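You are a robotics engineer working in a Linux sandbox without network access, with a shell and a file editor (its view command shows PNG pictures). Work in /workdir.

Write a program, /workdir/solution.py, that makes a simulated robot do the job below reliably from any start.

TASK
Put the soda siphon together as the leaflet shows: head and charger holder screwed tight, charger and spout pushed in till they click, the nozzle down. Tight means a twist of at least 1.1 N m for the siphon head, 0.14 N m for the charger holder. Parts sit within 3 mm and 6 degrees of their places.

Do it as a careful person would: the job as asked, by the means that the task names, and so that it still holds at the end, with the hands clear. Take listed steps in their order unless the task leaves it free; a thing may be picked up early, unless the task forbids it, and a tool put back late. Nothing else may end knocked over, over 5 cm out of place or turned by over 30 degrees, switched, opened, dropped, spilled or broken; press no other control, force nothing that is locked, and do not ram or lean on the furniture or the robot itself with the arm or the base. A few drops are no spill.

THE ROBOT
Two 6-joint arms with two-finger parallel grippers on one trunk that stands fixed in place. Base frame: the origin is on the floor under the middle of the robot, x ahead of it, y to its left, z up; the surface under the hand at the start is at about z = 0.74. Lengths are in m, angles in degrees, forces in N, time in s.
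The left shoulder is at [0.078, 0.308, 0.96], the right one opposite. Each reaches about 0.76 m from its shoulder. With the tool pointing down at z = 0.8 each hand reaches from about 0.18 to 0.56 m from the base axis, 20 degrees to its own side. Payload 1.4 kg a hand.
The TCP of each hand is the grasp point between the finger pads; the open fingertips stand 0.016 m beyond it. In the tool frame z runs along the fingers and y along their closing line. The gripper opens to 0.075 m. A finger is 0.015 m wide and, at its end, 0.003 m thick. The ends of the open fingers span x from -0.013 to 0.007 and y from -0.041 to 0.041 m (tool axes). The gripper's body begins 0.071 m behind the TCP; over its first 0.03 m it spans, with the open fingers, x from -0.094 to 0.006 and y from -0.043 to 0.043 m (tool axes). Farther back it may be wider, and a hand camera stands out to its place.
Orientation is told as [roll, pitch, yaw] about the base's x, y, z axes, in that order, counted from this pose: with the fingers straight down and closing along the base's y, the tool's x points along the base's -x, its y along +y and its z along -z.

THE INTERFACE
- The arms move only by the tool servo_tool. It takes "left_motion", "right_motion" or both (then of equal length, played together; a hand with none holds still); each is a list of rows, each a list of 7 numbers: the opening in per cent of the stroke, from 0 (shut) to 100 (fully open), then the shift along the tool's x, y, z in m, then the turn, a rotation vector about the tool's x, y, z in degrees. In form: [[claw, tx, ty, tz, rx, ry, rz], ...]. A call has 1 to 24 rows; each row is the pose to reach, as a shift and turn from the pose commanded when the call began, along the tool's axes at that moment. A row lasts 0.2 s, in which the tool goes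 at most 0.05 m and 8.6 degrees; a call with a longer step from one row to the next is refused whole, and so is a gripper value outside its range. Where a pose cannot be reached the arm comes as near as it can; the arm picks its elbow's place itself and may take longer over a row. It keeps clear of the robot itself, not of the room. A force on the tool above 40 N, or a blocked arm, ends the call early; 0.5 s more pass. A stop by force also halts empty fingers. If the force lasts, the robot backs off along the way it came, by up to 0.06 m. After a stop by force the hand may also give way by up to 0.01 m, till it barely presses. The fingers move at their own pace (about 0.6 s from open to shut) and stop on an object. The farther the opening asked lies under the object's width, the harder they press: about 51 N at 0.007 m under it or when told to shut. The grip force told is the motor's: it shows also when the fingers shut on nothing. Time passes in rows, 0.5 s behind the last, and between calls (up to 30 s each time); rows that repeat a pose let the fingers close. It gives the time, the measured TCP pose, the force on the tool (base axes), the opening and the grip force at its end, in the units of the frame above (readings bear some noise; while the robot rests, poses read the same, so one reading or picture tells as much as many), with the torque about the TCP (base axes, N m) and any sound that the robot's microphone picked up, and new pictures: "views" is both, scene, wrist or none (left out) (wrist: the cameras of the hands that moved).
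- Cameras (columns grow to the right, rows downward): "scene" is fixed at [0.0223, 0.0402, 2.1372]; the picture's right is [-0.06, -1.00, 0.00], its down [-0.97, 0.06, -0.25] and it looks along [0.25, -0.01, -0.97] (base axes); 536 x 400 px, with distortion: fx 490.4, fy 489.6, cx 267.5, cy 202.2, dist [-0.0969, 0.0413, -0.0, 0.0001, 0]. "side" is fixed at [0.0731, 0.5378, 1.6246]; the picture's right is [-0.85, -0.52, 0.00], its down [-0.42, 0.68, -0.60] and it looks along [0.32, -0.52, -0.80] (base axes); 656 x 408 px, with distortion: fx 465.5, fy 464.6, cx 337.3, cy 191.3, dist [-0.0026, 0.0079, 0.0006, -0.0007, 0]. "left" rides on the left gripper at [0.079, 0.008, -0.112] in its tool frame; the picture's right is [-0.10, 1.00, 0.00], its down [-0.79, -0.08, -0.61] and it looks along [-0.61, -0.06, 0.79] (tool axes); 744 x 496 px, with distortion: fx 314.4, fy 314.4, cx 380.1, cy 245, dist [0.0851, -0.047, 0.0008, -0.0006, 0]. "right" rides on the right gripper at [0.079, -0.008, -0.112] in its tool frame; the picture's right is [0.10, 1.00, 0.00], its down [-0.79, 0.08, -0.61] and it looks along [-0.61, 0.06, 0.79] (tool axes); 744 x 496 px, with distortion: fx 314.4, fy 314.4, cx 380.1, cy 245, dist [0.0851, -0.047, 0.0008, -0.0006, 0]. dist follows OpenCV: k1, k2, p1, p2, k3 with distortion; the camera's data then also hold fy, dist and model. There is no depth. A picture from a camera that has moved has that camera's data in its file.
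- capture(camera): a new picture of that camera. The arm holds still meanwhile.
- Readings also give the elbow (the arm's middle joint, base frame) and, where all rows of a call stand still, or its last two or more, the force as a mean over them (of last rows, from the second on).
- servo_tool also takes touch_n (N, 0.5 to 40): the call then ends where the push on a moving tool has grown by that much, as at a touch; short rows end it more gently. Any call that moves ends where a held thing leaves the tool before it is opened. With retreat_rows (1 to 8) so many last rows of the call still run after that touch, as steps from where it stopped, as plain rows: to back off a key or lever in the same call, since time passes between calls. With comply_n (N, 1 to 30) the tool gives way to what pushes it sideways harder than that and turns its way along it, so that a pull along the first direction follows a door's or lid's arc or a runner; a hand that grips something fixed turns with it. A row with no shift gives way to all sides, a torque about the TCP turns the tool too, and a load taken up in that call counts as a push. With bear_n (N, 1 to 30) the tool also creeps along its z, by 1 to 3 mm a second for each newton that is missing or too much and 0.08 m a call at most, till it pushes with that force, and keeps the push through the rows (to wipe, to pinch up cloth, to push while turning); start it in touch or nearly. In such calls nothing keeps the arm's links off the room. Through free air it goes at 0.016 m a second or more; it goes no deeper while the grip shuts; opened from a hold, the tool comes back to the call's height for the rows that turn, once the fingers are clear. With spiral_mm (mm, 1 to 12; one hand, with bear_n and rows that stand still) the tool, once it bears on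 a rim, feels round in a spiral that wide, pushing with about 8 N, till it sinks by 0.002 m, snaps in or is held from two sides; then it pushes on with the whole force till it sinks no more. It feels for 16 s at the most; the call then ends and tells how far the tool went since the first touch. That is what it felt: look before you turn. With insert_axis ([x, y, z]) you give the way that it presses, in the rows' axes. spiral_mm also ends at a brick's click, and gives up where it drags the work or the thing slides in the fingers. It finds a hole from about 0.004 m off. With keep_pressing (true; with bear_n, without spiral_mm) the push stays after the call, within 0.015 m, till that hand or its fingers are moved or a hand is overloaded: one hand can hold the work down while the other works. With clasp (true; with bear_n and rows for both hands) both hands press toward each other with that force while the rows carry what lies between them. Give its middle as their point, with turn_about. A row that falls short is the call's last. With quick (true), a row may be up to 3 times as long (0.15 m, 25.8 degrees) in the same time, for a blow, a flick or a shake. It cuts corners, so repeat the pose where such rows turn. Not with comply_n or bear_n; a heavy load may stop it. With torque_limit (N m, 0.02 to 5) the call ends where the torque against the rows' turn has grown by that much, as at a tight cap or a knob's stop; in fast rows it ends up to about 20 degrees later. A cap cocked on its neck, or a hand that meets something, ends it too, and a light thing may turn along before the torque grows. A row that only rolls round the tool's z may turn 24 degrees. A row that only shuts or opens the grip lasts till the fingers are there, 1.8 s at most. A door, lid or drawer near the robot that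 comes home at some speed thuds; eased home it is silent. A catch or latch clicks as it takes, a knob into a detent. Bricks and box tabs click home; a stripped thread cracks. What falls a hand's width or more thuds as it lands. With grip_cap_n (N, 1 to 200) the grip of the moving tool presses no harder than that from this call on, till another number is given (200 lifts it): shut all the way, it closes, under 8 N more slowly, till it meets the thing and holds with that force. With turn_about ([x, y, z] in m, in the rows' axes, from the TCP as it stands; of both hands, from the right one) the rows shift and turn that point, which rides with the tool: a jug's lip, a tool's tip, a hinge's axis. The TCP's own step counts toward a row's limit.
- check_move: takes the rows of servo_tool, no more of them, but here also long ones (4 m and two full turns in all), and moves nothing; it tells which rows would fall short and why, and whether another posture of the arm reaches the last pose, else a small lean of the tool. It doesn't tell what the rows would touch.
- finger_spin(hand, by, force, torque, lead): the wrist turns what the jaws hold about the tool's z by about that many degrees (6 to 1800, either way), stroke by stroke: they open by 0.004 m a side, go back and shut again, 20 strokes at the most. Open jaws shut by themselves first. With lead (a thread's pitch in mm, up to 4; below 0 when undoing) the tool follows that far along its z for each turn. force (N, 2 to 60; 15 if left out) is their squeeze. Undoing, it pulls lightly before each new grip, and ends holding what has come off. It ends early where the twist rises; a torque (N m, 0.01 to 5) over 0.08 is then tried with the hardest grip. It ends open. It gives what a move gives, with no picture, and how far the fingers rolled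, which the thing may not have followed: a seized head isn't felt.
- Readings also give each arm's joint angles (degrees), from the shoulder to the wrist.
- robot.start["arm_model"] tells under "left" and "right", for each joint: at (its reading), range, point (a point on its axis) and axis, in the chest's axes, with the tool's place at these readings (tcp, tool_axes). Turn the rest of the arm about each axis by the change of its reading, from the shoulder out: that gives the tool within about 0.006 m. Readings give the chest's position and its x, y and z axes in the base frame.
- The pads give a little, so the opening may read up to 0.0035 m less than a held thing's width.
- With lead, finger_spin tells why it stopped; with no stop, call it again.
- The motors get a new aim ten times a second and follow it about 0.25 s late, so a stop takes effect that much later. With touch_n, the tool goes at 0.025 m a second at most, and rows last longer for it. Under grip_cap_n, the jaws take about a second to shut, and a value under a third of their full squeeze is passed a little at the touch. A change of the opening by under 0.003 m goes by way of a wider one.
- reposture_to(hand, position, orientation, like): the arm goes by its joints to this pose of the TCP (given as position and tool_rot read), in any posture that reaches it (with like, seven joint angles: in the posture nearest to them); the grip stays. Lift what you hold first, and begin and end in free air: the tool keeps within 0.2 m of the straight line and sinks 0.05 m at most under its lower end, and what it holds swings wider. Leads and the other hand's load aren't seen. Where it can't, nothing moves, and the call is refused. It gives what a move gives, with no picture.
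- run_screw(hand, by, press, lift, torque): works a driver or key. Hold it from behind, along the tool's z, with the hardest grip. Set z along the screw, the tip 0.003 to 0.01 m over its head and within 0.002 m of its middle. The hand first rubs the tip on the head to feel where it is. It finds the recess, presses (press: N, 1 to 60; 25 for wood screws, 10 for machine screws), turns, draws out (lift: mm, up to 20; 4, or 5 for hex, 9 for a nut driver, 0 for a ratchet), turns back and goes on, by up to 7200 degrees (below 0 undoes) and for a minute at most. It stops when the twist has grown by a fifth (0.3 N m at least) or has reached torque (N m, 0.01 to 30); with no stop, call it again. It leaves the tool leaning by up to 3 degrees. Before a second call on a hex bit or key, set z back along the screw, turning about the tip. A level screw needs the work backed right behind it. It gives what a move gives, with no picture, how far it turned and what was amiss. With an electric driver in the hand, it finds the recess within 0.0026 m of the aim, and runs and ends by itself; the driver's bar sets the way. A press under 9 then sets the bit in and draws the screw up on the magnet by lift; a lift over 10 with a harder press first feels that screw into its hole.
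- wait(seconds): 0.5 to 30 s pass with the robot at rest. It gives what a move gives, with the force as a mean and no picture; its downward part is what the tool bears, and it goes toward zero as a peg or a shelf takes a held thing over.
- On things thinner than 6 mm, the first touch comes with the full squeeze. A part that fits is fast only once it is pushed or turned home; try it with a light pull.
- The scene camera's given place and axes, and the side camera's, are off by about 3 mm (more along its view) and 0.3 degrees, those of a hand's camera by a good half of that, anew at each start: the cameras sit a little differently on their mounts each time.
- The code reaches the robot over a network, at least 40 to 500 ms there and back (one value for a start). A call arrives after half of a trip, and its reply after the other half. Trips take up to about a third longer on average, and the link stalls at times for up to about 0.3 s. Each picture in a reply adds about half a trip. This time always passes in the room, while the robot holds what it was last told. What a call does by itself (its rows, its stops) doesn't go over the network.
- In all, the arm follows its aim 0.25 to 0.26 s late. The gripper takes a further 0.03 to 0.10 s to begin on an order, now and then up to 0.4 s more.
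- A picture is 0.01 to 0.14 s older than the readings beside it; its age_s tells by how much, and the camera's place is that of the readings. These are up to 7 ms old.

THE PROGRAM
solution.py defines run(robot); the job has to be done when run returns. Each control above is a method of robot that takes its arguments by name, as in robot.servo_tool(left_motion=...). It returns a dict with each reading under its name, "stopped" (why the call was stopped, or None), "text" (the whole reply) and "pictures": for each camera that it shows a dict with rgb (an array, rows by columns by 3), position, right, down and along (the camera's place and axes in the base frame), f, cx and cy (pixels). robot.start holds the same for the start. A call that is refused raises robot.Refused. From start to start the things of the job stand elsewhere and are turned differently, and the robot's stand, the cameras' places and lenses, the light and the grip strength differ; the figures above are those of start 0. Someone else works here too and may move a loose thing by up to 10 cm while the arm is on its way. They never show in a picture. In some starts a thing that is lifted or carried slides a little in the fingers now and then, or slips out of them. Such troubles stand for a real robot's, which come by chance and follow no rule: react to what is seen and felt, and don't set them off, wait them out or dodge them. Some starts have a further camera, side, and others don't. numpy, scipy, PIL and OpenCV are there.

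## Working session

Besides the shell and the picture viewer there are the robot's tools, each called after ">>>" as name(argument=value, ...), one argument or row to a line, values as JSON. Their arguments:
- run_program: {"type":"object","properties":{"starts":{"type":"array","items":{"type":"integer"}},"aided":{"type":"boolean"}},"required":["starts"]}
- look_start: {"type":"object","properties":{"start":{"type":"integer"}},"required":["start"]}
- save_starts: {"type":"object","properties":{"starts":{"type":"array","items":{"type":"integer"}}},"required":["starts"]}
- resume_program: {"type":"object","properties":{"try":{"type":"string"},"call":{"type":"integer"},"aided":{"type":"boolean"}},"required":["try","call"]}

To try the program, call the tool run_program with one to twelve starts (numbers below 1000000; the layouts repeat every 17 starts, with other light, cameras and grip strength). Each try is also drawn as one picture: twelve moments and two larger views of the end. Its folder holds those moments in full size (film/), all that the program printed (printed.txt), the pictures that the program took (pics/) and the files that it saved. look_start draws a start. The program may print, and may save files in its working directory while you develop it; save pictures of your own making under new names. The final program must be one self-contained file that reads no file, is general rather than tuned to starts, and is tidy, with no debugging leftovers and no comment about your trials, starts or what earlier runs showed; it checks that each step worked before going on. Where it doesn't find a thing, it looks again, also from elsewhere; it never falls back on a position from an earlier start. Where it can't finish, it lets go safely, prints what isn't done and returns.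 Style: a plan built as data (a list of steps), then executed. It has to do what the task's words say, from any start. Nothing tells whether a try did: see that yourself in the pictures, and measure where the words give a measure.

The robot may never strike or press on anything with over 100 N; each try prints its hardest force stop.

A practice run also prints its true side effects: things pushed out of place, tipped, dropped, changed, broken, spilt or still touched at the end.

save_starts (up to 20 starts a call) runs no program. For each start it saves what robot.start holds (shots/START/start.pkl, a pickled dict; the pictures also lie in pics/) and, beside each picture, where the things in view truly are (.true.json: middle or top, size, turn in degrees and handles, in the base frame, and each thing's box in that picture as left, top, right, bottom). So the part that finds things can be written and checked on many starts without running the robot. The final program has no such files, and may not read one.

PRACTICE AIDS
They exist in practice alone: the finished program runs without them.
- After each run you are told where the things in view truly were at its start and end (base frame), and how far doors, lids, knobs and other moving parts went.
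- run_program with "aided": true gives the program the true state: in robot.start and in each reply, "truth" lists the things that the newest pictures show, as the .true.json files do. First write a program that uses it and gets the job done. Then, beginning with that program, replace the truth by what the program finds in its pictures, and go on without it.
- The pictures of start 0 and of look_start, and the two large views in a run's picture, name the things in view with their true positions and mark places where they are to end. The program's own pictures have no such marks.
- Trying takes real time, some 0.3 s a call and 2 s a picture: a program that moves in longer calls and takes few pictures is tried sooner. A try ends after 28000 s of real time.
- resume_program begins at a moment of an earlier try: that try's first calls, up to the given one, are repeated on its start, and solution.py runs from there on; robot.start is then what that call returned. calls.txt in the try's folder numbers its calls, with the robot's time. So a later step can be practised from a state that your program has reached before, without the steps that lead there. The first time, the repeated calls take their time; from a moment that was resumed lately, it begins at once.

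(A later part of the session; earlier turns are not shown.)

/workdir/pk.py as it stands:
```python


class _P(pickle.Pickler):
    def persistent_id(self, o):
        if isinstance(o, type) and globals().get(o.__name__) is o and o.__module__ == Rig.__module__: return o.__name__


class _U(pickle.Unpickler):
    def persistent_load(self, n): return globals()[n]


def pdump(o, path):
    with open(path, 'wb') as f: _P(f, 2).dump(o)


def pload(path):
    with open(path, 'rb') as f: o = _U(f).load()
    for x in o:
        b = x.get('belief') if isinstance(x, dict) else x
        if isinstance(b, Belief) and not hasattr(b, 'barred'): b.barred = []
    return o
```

```bash
cd /workdir; ls; wc -l src/*.py; cat mk.sh; cat t40.py
```

```text
an1.py
an10.py
an11.py
an12.py
an13.py
an2.py
an20.py
an21.py
an22.py
an3.py
an4.py
an5.py
an6.py
an7.py
an8.py
an9.py
ba.py
bak
boxfit.py
db3.pkl
db4.pkl
dev.py
drop.py
dv.py
e1.py
e2.py
e3.py
e4.py
e5.py
ed.py
explib.py
g.txt
kin.py
lib.py
main_a.py
main_b.py
mk.sh
o1.txt
o2.txt
p1.py
p2.py
p3.py
p4.py
p5.py
p6.py
p7.py
p8.py
p9.py
pics
pk.py
poses.pkl
runs
shots
show.sh
slides.py
solution.py
src
start0
t1.py
t10.py
t11.py
t12.py
t13.py
t14.py
t15.py
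t16.py
t17.py
t18.py
t19.py
t2.py
t20.py
t21.py
t22.py
t23.py
t24.py
t25.py
t26.py
t27.py
t28.py
t29.py
t3.py
t30.py
t31.py
t32.py
t33.py
t34.py
t35.py
t36.py
t37.py
t4.py
t40.py
t41.py
t42.py
t43.py
t44.py
t45.py
t46.py
t47.py
t48.py
t49.py
t5.py
t50.py
t51.py
t52.py
t53.py
t54.py
t6.py
t7.py
t8.py
t9.py
truth.py
v
v.png
vblack.png
vgold.png
vt.py
x1.py
x2.py
x3.py
x4.py
x5.py
x6.py
x7.py
x8.py
x9.py
   331 src/a_geom.py
    64 src/b_shapes.py
    84 src/c_arm.py
   190 src/d_belief.py
   282 src/e_vision.py
   310 src/f_find.py
   143 src/g_space.py
   234 src/h_motion.py
   386 src/i_plan.py
   549 src/j_job.py
    46 src/k_main.py
  2619 total
#!/bin/bash
# mk.sh [resume state] [extra file]: development build
cd /workdir
{ echo 'import os; os.environ["OMP_NUM_THREADS"]="1"; os.environ["OPENBLAS_NUM_THREADS"]="1"'; cat src/[a-y]_*.py dev.py pk.py; echo "RESUME = '${1:+/workdir/runs/$1}'"; [ -n "$2" ] && cat $2; } > solution.py
python3 -c "import ast;ast.parse(open('solution.py').read())"
# fallen parts at random places: can the planner bring them home?
from t17 import *
rng=np.random.default_rng(int(sys.argv[1]))
def trial(s,n,rest):
    rig=fake(s); b=rig.belief; rig.spot,away=choose_spot(b); putat(b,'foot',pose(rig.spot))
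    for m in list(PARTS)[1:list(PARTS).index(n)]:
        b.put(m,PARTS[m].seat,spread(1,1),PARTS[m].base)
    p=PARTS[n]; sides=(WORKER,) if p.hold else SIDES
    if p.hold:
        al=(b.pose('bottle')@choose_hold(rig,COLLAR,without=['head'])[1])[:3,2]; y=np.clip(np.degrees(np.arctan2(al[0],-al[1])),-55,-25)
        b.local['head']=b.local['head']@seat(0,0,-8.6,y-yaw_of(b.pose('head'))); dohold(rig,COLLAR)
    while True:
        T=pose((rng.uniform(.22,.5),rng.uniform(-.36,.25),TABLE),turn(Z,rng.uniform(0,360)))@rest.pose()
        if crowding(b,n,T,set(b.things())-{n})>.02: break
    putat(b,n,T); g=b.pose(p.base)@p.seats(); t0=time.time(); line=''; dohold(rig,None)
    for k in range(4):
        c=choose(rig,n,g,p.entry,sides)
        if c.cost<25: line+=f'ok{c.cost:.0f}'; break
        try: goals=free_place(rig,n,sides)
        except Trouble: line+=f'NOPLACE@{b.pose(n)[0,3]*100:.0f},{b.pose(n)[1,3]*100:.0f}'; break
        c=choose(rig,n,goals); line+=f'{(c.side or "-")[0]}{c.cost:.0f}^{goals[0][2,2]:.1f}>'; putat(b,n,goals[0])
    return line+f'/{time.time()-t0:.0f}s'
for n in sys.argv[2:]:
    for rest in RESTS[n]:
        if rest.fallen and rest.height<(40 if n=='spout' else 99):
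            print(n,rest.lean,' '.join(trial(int(rng.choice([0,5,9,13,8,11,3])),n,rest) for k in range(4 if n=='head' else 7)),flush=True)
```

```bash
cd /workdir; cat src/i_plan.py
```

```text
# ---------------------------------------------------------------- the parts, and where to take them

@dataclasses.dataclass(frozen=True)
class Grip:
    """The middle between the fingers' contacts, the width there and how far the fingertips
    reach past it, in mm; and the leans of the tool that suit it, in degrees."""
    at: tuple
    width: float
    bite: float
    tilts: tuple
    cost: float = 0.0
    slant: float = 0.0
    yaws: tuple = (0,)
    flips: tuple = (0, 180)

    def grasps(self):
        """The tool's poses in the part's axes. A shallow bite is taken with the fingers' leading corner."""
        R = tool_turns(self.tilts, [0], self.flips)
        corner = max(5.5 - self.bite, 0) * np.clip(-4 * R[:, 2, 0], -1, 1)
        frames = pose(np.array(self.at) * MM, turn(Z, self.yaws) @ turn(X, self.slant))[:, None]
        return (frames @ pose(R=R) @ pose((np.outer(-corner, X) + (self.bite - 16) * Z) * MM)).reshape(-1, 4, 4)

    def opening(self):
        return min(STROKE, (self.width + 20) * MM)

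    def middle(self):
        return (16 - self.bite) * MM * Z


@dataclasses.dataclass(frozen=True)
class Part:
    """How a part is held and how it goes on its base. It enters along its own axis `way`, over `entry` mm,
    with `play` mm to spare at the mouth, and is let go `over` mm short of its seat; below 0 it is pressed.
    It passes further `rims` so many mm short of its seat. The helping hand has the grip `hold` on the siphon.
    While the part stands, the fingers may come as `near` to some things as given in mm."""
    grips: tuple
    base: str = None
    seat: np.ndarray = None
    entry: float = 0.0
    play: float = 0.0
    over: float = 0.0
    way: tuple = (0, 0, -1)
    rims: tuple = ()
    round: bool = True
    snaps: bool = False
    hold: Grip = None
    near: dict = dataclasses.field(default_factory=dict)

    def seats(self):
        return self.seat @ (SPINS if self.way[2] else SPINS[:1])


@dataclasses.dataclass(frozen=True)
class Thread:
    """How a part is screwed on: it sinks by `pitch` mm a turn and `travel` mm in all. From a twist of `snug` N m on
    it is turned in steps of `step` degrees toward a twist of `aim`; `enough` makes it tight."""
    grip: Grip
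    hold: Grip
    pitch: float
    travel: float
    snug: float
    enough: float
    aim: float
    step: float


def seat(x, y, z, yaw=0):
    return pose(np.array([x, y, z]) * MM, turn(Z, yaw))


def spins(degrees):
    return pose(R=turn(Z, degrees))


WORKER, HELPER = "right", "left"
BODY = Grip((0, 0, 95), 59.6, 17, (76, 80), flips=(180,))
COLLAR = Grip((0, 0, 164.5), 49.6, 16, (72, 76, 80), flips=(180,))
PARTS = {
    "foot": Part((Grip((0, 35.6, 16), 8.5, 4.5, (0, 15, 30), slant=14),)),
    "bottle": Part((Grip((0, 0, 154), 35.2, 10, (0, 10, 20, 30, 45)), Grip((0, 0, 85), 59.6, 14, (45, 60, 75, 90), 3)),
                   "foot", seat(0, 0, 5), 17, 2.5, -3),
    "sleeve": Part((Grip((0, 0, 53), 35.2, 5, (0, 10, 20, 30, 45, 60, 75)),
                    Grip((0, 0, 16), 27.2, 6, (90, 115, 130, 145), 3)),
                   "bottle", seat(0, 0, 115), 50, 2.3, 4),
    "tube": Part((Grip((0, 0, 152.5), 29.6, 5, (30, 40, 50, 60, 70, 80, 95)), Grip((0, 0, 112), 8, 6, (60, 85, 110, 125))),
                 "sleeve", seat(0, 0, -94), 150, 5, 9),
    "gasket": Part((Grip((0, 0, 3.6), 32, 2.2, (0, 10, 20, 30)), Grip((0, 0, 3.6), 32, 3, (45, 60), 3)),
                   "tube", seat(0, 0, 155), 16, 2.2, 0.5),
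    "head": Part((Grip((0, 0, 46.5), 36, 4, (0, 10, -10, 20, -20, 30, -30), yaws=(90,)),
                  Grip((0, 0, 12), 49.6, 7, (45, 60, 75, 90, 110, 135), 9, yaws=tuple(range(0, 360, 15)))),
                 "bottle", seat(0, 0, 162), 22, 1.8, -1, rims=(9,), round=False),
    "spout": Part((Grip((-17, 0, 0), 16.2, 5, (0, 10, 20, 30, 45)), Grip((-22, 0, 0), 16.2, 5, (0, -7, -14, -21, -30), 1),
                   Grip((-15.5, 0, 0), 55, 3, tuple(range(-180, 180, 12)), 3, yaws=(90,))),
                  "head", seat(0, -32.3, 45, 90), 12, 1.3, 0, (1, 0, 0), round=False, snaps=True, hold=COLLAR,
                  near={"block": 0.5}),
    "charger": Part((Grip((0, 0, 42), 17.8, 14, (0, 10, 20, 30, 45)), Grip((0, 0, 45), 17.8, 5, (30, 45, 60, 75, 90), 2)),
                    "head", seat(52, 0, 45), 10, 2, 0, snaps=True, hold=COLLAR),
    "holder": Part((Grip((0, 0, 48), 30.2, 13, (0, 10, 20, 30, 45)), Grip((0, 0, 48), 30.2, 8, (30, 45, 60, 75, 90), 2)),
                   "head", seat(52, 0, 47.3), 63, 2.5, -1, rims=(7,), hold=COLLAR),
}
THREADS = {
    "head": Thread(Grip((0, 0, 46.5), 36, 4, (10, 5, 15, 20), yaws=(90,), flips=(0,)), BODY, 3, 8.6, 0.3, 1.3, 1.5, 4),
    "holder": Thread(Grip((0, 0, 50), 30.2, 10, (10, 15, 20, 25), flips=(0,)), COLLAR, 2, 5.5, 0.1, 0.25, 0.38, 3),
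}
SPINS = spins(np.arange(0, 360, 15))
STAND_OFF = 0.055
LIFT = 0.045
HOVER = 0.018
PARKED = {side: pose((0.25, 0.35 * OUTWARD[side], 1.0), tool_turns([8], [0])[0]) for side in SIDES}


def backed(tool, distance):
    return tool @ pose(-distance * Z)


def leaning(tools):
    return degrees_between(tools[..., :3, 2], -Z) / 30


def yaw_of(T):
    return np.degrees(np.arctan2(T[..., 1, 0], T[..., 0, 0]))


def off_seat(belief, name):
    """How far a part is short of its seat and beside it, in mm, and by how many degrees it leans there."""
    part = PARTS[name]
    T, mouth = inverse(part.seat) @ belief.relative(name, part.base)[0], -np.array(part.way) * part.entry * MM
    off = (apply(T, mouth) - mouth) / MM
    return -off @ part.way, norm(cross(off, np.array(part.way))), degrees_between(T[:3, 2], Z)


def seated(belief, name):
    if name not in belief.local or belief.parent[name] != PARTS[name].base:
        return False
    short, beside, lean = off_seat(belief, name)
    return abs(short) < 3 and beside < 3 and lean < 5


def rate(room, tools, **near):
    """A cost for each row of tool poses; infinite where one is out of reach or too near to something.
    Things named may come as near as given, in mm, and after failures nearer by the leeway."""
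    q, free = room.belief.posture(room.side, tools)
    free = free.min(-1)
    cost, chosen = np.full(free.shape, np.inf), free > 2
    if chosen.any():
        gaps = room.gaps(q[chosen].reshape(-1, 6)).reshape(chosen.sum(), tools.shape[-3], -1).min(1)
        least, easy = room.needs(4, **near), room.needs(22, **{name: gap + 0.1 for name, gap in near.items()})
        leeway = room.belief.leeway * np.isin(room.names, list(SHAPES))
        cost[chosen] = np.where((gaps >= least - leeway).all(1), 5 * ramp(free[chosen], 14, 2) ** 2
                                + 6 * (ramp(gaps, easy, least) ** 2).sum(1), np.inf)
    return cost


def room_for(rig, side, steadied=False, **options):
    """The room as it will be with the other arm out of the way, unless that arm holds something or is to."""
    belief, other = rig.belief.copy(), OTHER[side]
    if other not in rig.grips:
        belief.moved(other, rig.steady if steadied else belief.posture(other, PARKED[other])[0])
    return Room(belief, rig.widths, side, **options)


def rate_grasps(rig, side, grip, tools, lift=0.0, without=(), **near):
    """Costs of coming to these tool poses with open fingers, and of lifting from there."""
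    stations = [tools, rig.belief.eased(side, backed(tools, STAND_OFF))] + [shifted(tools, lift * Z)] * (lift > 0)
    return rate(room_for(rig, side, width=grip.opening(), without=without), np.stack(stations, -3), **near)


def rate_picks(rig, side, name, grip):
    """For each grasp of a grip, the cost of taking a part with it and the best turn of it about the part."""
    belief, part = rig.belief, PARTS[name]
    T = belief.pose(name)
    turns = spins(np.degrees(np.arctan2(T[2, 1], T[2, 0]))) @ SPINS if part.round else SPINS[:1]
    tools = T @ turns @ grip.grasps()[:, None]
    near = {other: -2.5 for other in belief.stack(name)} | {"table": 0.3, name: 0.5} | part.near
    cost = rate_grasps(rig, side, grip, tools, LIFT, **near) + leaning(tools) + grip.cost
    cost += (abs(T[2, 2]) < 0.7) * 40 * np.abs(tools[..., 2, 1])
    return cost.min(1), turns[cost.argmin(1)]


def rate_placings(rig, side, name, grip, grasps, goals, entry=0):
    """Costs by grasp and by pose that the part may be put in: on its base if it enters there, else on the table."""
    part, tools = PARTS[name], goals @ grasps[:, None]
    out = (-rotate(axes(goals), part.way) if entry else Z) * (entry * MM + HOVER)
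    near = {other: -2.5 for other in rig.belief.stack(part.base)} if entry else part.near
    stations = [tools, shifted(tools, out / 2), shifted(tools, out), rig.belief.eased(side, backed(tools, 0.04))]
    room = room_for(rig, side, bool(entry and part.hold), width=(grip.width + 12) * MM, without=[name])
    return rate(room, np.stack(stations, 2), table=0.3, **near) + leaning(tools)


@dataclasses.dataclass
class Choice:
    cost: float
    side: str = None
    grip: Grip = None
    grasp: np.ndarray = None
    spin: np.ndarray = None


def choose(rig, name, goals, entry=0, sides=SIDES):
    """The best hand and grasp to take a part and put it in one of the goal poses."""
    best = Choice(np.inf)
    for grip, side in itertools.product(PARTS[name].grips, sides):
        if grip.cost < best.cost:
            (cost, turns), grasps = rate_picks(rig, side, name, grip), grip.grasps()
            for i in np.flatnonzero(cost < best.cost):
                total = cost[i] + rate_placings(rig, side, name, grip, grasps[i, None], goals, entry).min()
                best = Choice(total, side, grip, grasps[i], turns[i]) if total < best.cost else best
    return best


def choose_hold(rig, grip, without=()):
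    """The cost of the best hold on the bottle from the side, and that grasp."""
    grasps = (spins(np.arange(0, 360, 3)) @ grip.grasps()[:, None]).reshape(-1, 4, 4)
    cost = rate_grasps(rig, HELPER, grip, rig.belief.pose("bottle") @ grasps, without=without, bottle=2, head=3, table=6)
    return cost.min(), grasps[cost.argmin()]


def choose_stroke(rig, name, grip, wanted):
    """The grasp from which a part can be turned farthest toward so many degrees clockwise, and how far that is.
    The head leaves room for the fingers on two sides only."""
    turns = -np.sign(wanted) * np.arange(0, 360, 5)
    grasps = spins(turns) @ grip.grasps()[:, None]
    cost = rate_grasps(rig, WORKER, grip, rig.belief.pose(name) @ grasps, without=[name], tube=-9, gasket=-9)
    ahead = sliding_window_view(np.tile(cost, 2), len(turns), 1)[:, :len(turns)]
    reach = np.minimum(5 * (np.cumsum(ahead, -1) < np.inf).sum(-1) - 5, abs(wanted))
    askew = 0 if PARTS[name].round else np.abs((turns + 90) % 180 - 90)
    merit = np.where(askew <= 20, reach - 0.7 * askew - 2 * cost, -np.inf)
    best = np.unravel_index(merit.argmax(), merit.shape)
    if not np.isfinite(merit[best]) or reach[best] <= 0:
        raise Trouble(f"the hand has no room to turn the {name}")
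    return grasps[best], np.sign(wanted) * reach[best]


# ---------------------------------------------------------------- places on the table

def crowding(belief, name, poses, others):
    """For each pose, the gap that a thing would have to some others and to the table's edges."""
    centres, radii = apply(poses, SHAPES[name].filling[:, :3]), SHAPES[name].filling[:, 3]
    gaps = [SHAPES[other].gap(belief.pose(other), centres, radii, 0.15) for other in others]
    return np.min(gaps + [inside_table(belief, centres) - radii], (0, -1))


def off_work(name, poses, spots):
    """The gap between a thing and the siphon on its spot, or the hand that holds it while that thing still waits."""
    offsets = (apply(poses, SHAPES[name].filling[:, :3]) - spots[..., None, :]) * [1, 1, 0]
    if name not in PARTS or PARTS[name].hold:
        arm = turn(Z, 60) @ X
        offsets = offsets - np.clip(offsets @ arm, 0, 0.25)[..., None] * arm
    return (norm(offsets) - SHAPES[name].filling[:, 3]).min(-1) - 0.045


def choose_spot(belief):
    """Where to build the siphon, in reach of both hands, and the parts that are in the way there."""
    x, y = (a.ravel() for a in np.meshgrid(np.arange(0.245, 0.375, 0.005), np.arange(-0.13, 0.075, 0.005)))
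    spots = np.vstack([origin(belief.pose("foot")), np.c_[x, y, 0 * x + TABLE]])
    cost = norm((spots[:, :2] - (0.305, -0.055)) / (0.05, 0.06)) ** 2 + 2 * (np.arange(len(spots)) > 0)
    cost += 10 * ramp(norm(spots[:, :2] - (0.06, 0.30)), 0.42, 0.38)
    cost += 8 * ramp(norm(spots[:, :2] - (0.06, -0.30)), 0.40, 0.48) + 50 * ramp(inside_table(belief, spots), 0.07, 0.045)
    cost += 20 * ramp(belief.pose("leaflet")[0, 3] - spots[:, 0], 0.16, 0.12)
    turns = pose(spots)[:, None] @ SPINS[::2] @ PARTS["bottle"].seat @ PARTS["head"].seat @ THREADS["head"].grip.grasps()[0]
    cost += 8 * ramp((belief.posture(WORKER, turns)[1] > 2).sum(1), 8, 5)
    gaps = {name: off_work(name, belief.pose(name), spots) for name in belief.things() if name not in ("foot", "leaflet")}
    gaps["block"] = gaps["block"] + 0.005
    for name, gap in gaps.items():
        cost += 2.5 * ramp(gap, 0.05, 0.015) ** 2 + (gap < 0.015) * {"block": 50, "spout": 50, "charger": 8}.get(name, 1.5)
    best = cost.argmin()
    return spots[best], [name for name in PARTS if name in gaps and name != "spout" and gaps[name][best] < 0.015]


def ranked(name, sides, costs):
    """The possible grasps of a part, the best first; costs(side, grip) rates those of a grip."""
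    choices = [Choice(cost, side, grip, grasp) for side in sides for grip in PARTS[name].grips
               for cost, grasp in zip(costs(side, grip), grip.grasps()) if cost < np.inf]
    return sorted(choices, key=lambda choice: choice.cost)


def rate_at(rig, side, name, grip, tools):
    """Costs of taking a part that would rest somewhere else, with tool poses from above."""
    cost, steep = np.full(tools.shape[:-2], np.inf), tools[..., 2, 2] < -0.25
    if steep.any():
        near = {"table": 0.3} | PARTS[name].near
        cost[steep] = rate_grasps(rig, side, grip, tools[steep], LIFT, [name], **near) + leaning(tools[steep])
    return cost


def rate_places(rig, name, places, cost, choices):
    """Adds to the cost of each row of poses of a part that of the best of the grasps there."""
    added = np.full(len(places), np.inf)
    for choice in choices:
        chosen = (cost < np.inf) & (added > choice.cost + 3)
        if chosen.any():
            own = rate_at(rig, choice.side, name, choice.grip, places[chosen] @ choice.grasp).min(1)
            added[chosen] = np.minimum(added[chosen], choice.cost + own)
    return cost + added


def table_places(rig, name, rest):
    """Free places for a part to rest in some way, each a row of poses that look alike, and a cost for each."""
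    belief = rig.belief
    centred = shifted(rest.pose(), -apply(rest.pose(), SHAPES[name].centre) * [1, 1, 0])
    x, y = (a.ravel() for a in np.meshgrid(np.arange(0.22, 0.50, 0.025), np.arange(-0.36, 0.37, 0.03)))
    places = pose(np.c_[x, y, 0 * x + TABLE])[:, None] @ SPINS[::2] @ centred
    places = places if PARTS[name].round and abs(centred[2, 2]) > 0.99 else places.reshape(-1, 1, 4, 4)
    gaps = np.minimum(crowding(belief, name, places, set(belief.things()) - {name}), off_work(name, places, rig.spot) - 0.015)
    crowded, far = 8 * ramp(gaps.min(1), 0.06, 0.012) ** 2, norm(origin(places[:, 0]) - origin(belief.pose(name)))
    order = np.argsort(crowded + far + np.arange(len(places)) % 7 / 3)
    chosen = order[crowded[order] < 8][:480 // places.shape[1]]
    return places[chosen], crowded[chosen] + 3 * far[chosen] + rest.cost


def resting_places(rig, name):
    """Groups of places for a part with their costs. The spout also stands in the block's middle hole;
    a held part may at worst be left to tip over from how it is held."""
    belief, filling = rig.belief, SHAPES[name].filling
    rests = [rest for rest in RESTS[name] if rest.mm < 1]
    if belief.parent[name] in SIDES:
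        R = axes(belief.pose(name))
        rests.append(Rest((filling[:, 3] - filling[:, :3] @ R[2]).max() / MM + 2, np.degrees(rot_log(R)), cost=60))
    groups = [table_places(rig, name, rest) for rest in rests]
    if name == "spout":
        groups.append((belief.pose("block") @ SPINS[:, None] @ seat(35.7, 0, 47.5), np.zeros(len(SPINS))))
    return groups


def free_place(rig, name, onward=()):
    """Poses that a part can be put down in, and from which, with the fewest changes of grasp, one of the onward hands
    can bring it to its seat."""
    belief, part, hand = rig.belief, PARTS[name], rig.belief.root(name)
    groups = resting_places(rig, name)
    taking = [Choice(0, hand, rig.grips[hand], inverse(belief.local[name]))] if hand in SIDES else ranked(
        name, [side for side in SIDES if side not in rig.grips], lambda side, grip: rate_picks(rig, side, name, grip)[0])
    reached = [rate_places(rig, name, places, cost, taking) for places, cost in groups]
    wanted = ranked(name, onward, lambda side, grip: grip.cost + rate_placings(
        rig, side, name, grip, grip.grasps(), belief.pose(part.base) @ part.seats(), part.entry).min(1))
    for _ in range(3 * bool(wanted and taking)):
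        costs = [rate_places(rig, name, places, cost, wanted) for (places, _), cost in zip(groups, reached)]
        if any(np.isfinite(cost).any() for cost in costs):
            reached = costs
            break
        costs = [rate_places(rig, name, places, cost, wanted) for places, cost in groups]
        stops = np.concatenate([places[i] for (places, _), cost in zip(groups, costs)
                                for i in np.argsort(cost)[:12] if cost[i] < 60] or [np.zeros((0, 4, 4))])
        wanted = ranked(name, SIDES, lambda side, grip: grip.cost + rate_at(
            rig, side, name, grip, stops @ grip.grasps()[:, None]).min(1, initial=np.inf))
    (places, _), cost = min(zip(groups, reached), key=lambda pair: pair[1].min(initial=np.inf))
    if not np.isfinite(cost).any():
        raise Trouble(f"no hand can put the {name} in another place")
    return places[cost.argmin()]


# ---------------------------------------------------------------- places to look from

GAZE = pose(origin(MOUNT) * [1, 0, 1], turn(Y, -21))


def viewpoint(rig, side, points, doubt=None, subject=(), later=(), distances=(0.2, 0.26, 0.32), tilts=(15, 35, 55, 72)):
    """The posture from which a hand's camera shows some points of a subject unhidden and takes most of the doubt
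    away, or None. It stays well clear of the other arm, also in the postures that this will take later."""
    belief, other = rig.belief, OTHER[side]
    turns = tool_turns(tilts, np.arange(0, 360, 20), (0, 60, -60, 120, -120))
    gazes = np.concatenate([backed(pose(points.mean(0), turns), distance) for distance in distances])
    tools, room, cost = gazes @ inverse(GAZE), Room(belief, rig.widths, side), np.zeros(len(gazes))
    for posture in (belief.q[other], *later):
        ahead, free = belief.copy(), np.isfinite(cost)
        ahead.moved(other, posture)
        cost[free] = np.maximum(cost[free], rate(Room(ahead, rig.widths, side), tools[free, None], arm=38))
    free = np.isfinite(cost)
    if not free.any():
        return None
    q, eyes, along = belief.posture(side, tools[free])[0], origin(gazes[free]), gazes[free][:, :3, 2]
    balls = [np.column_stack(robot_balls(belief, other, belief.q[other], rig.widths[other]))]
    balls += [np.c_[apply(belief.pose(n), SHAPES[n].filling[:, :3]), SHAPES[n].filling[:, 3]]
              for n in belief.things() if n not in subject]
    balls = np.vstack(balls)
    offsets, spans = balls[:, :3] - points[:, None], (eyes[:, None] - points)[:, :, None]
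    nearest = np.clip(dot(offsets, spans) / dot(spans, spans), 0, 1)[..., None] * spans
    cost = cost[free] + 12 * ramp((norm(offsets - nearest) - balls[:, 3]).min(-1), 0.02, 0).mean(1)
    if doubt is not None:
        grain = (norm(eyes - points.mean(0)) * 0.004)[:, None, None]
        told = (np.eye(3) - 0.95 * along[:, :, None] * along[:, None]) / grain ** 2
        left = np.linalg.inv(np.linalg.inv(doubt + (0.1 * MM) ** 2 * np.eye(3)) + told)
        cost += 8 * np.sqrt(np.linalg.eigvalsh(left)[:, -1]) / MM
    best = q[np.argsort(cost + effort(belief.q[side], q) / 80)[:9:3]]
    return next((goal for goal in best if route(room, belief.q[side], goal) is not None), None)
```

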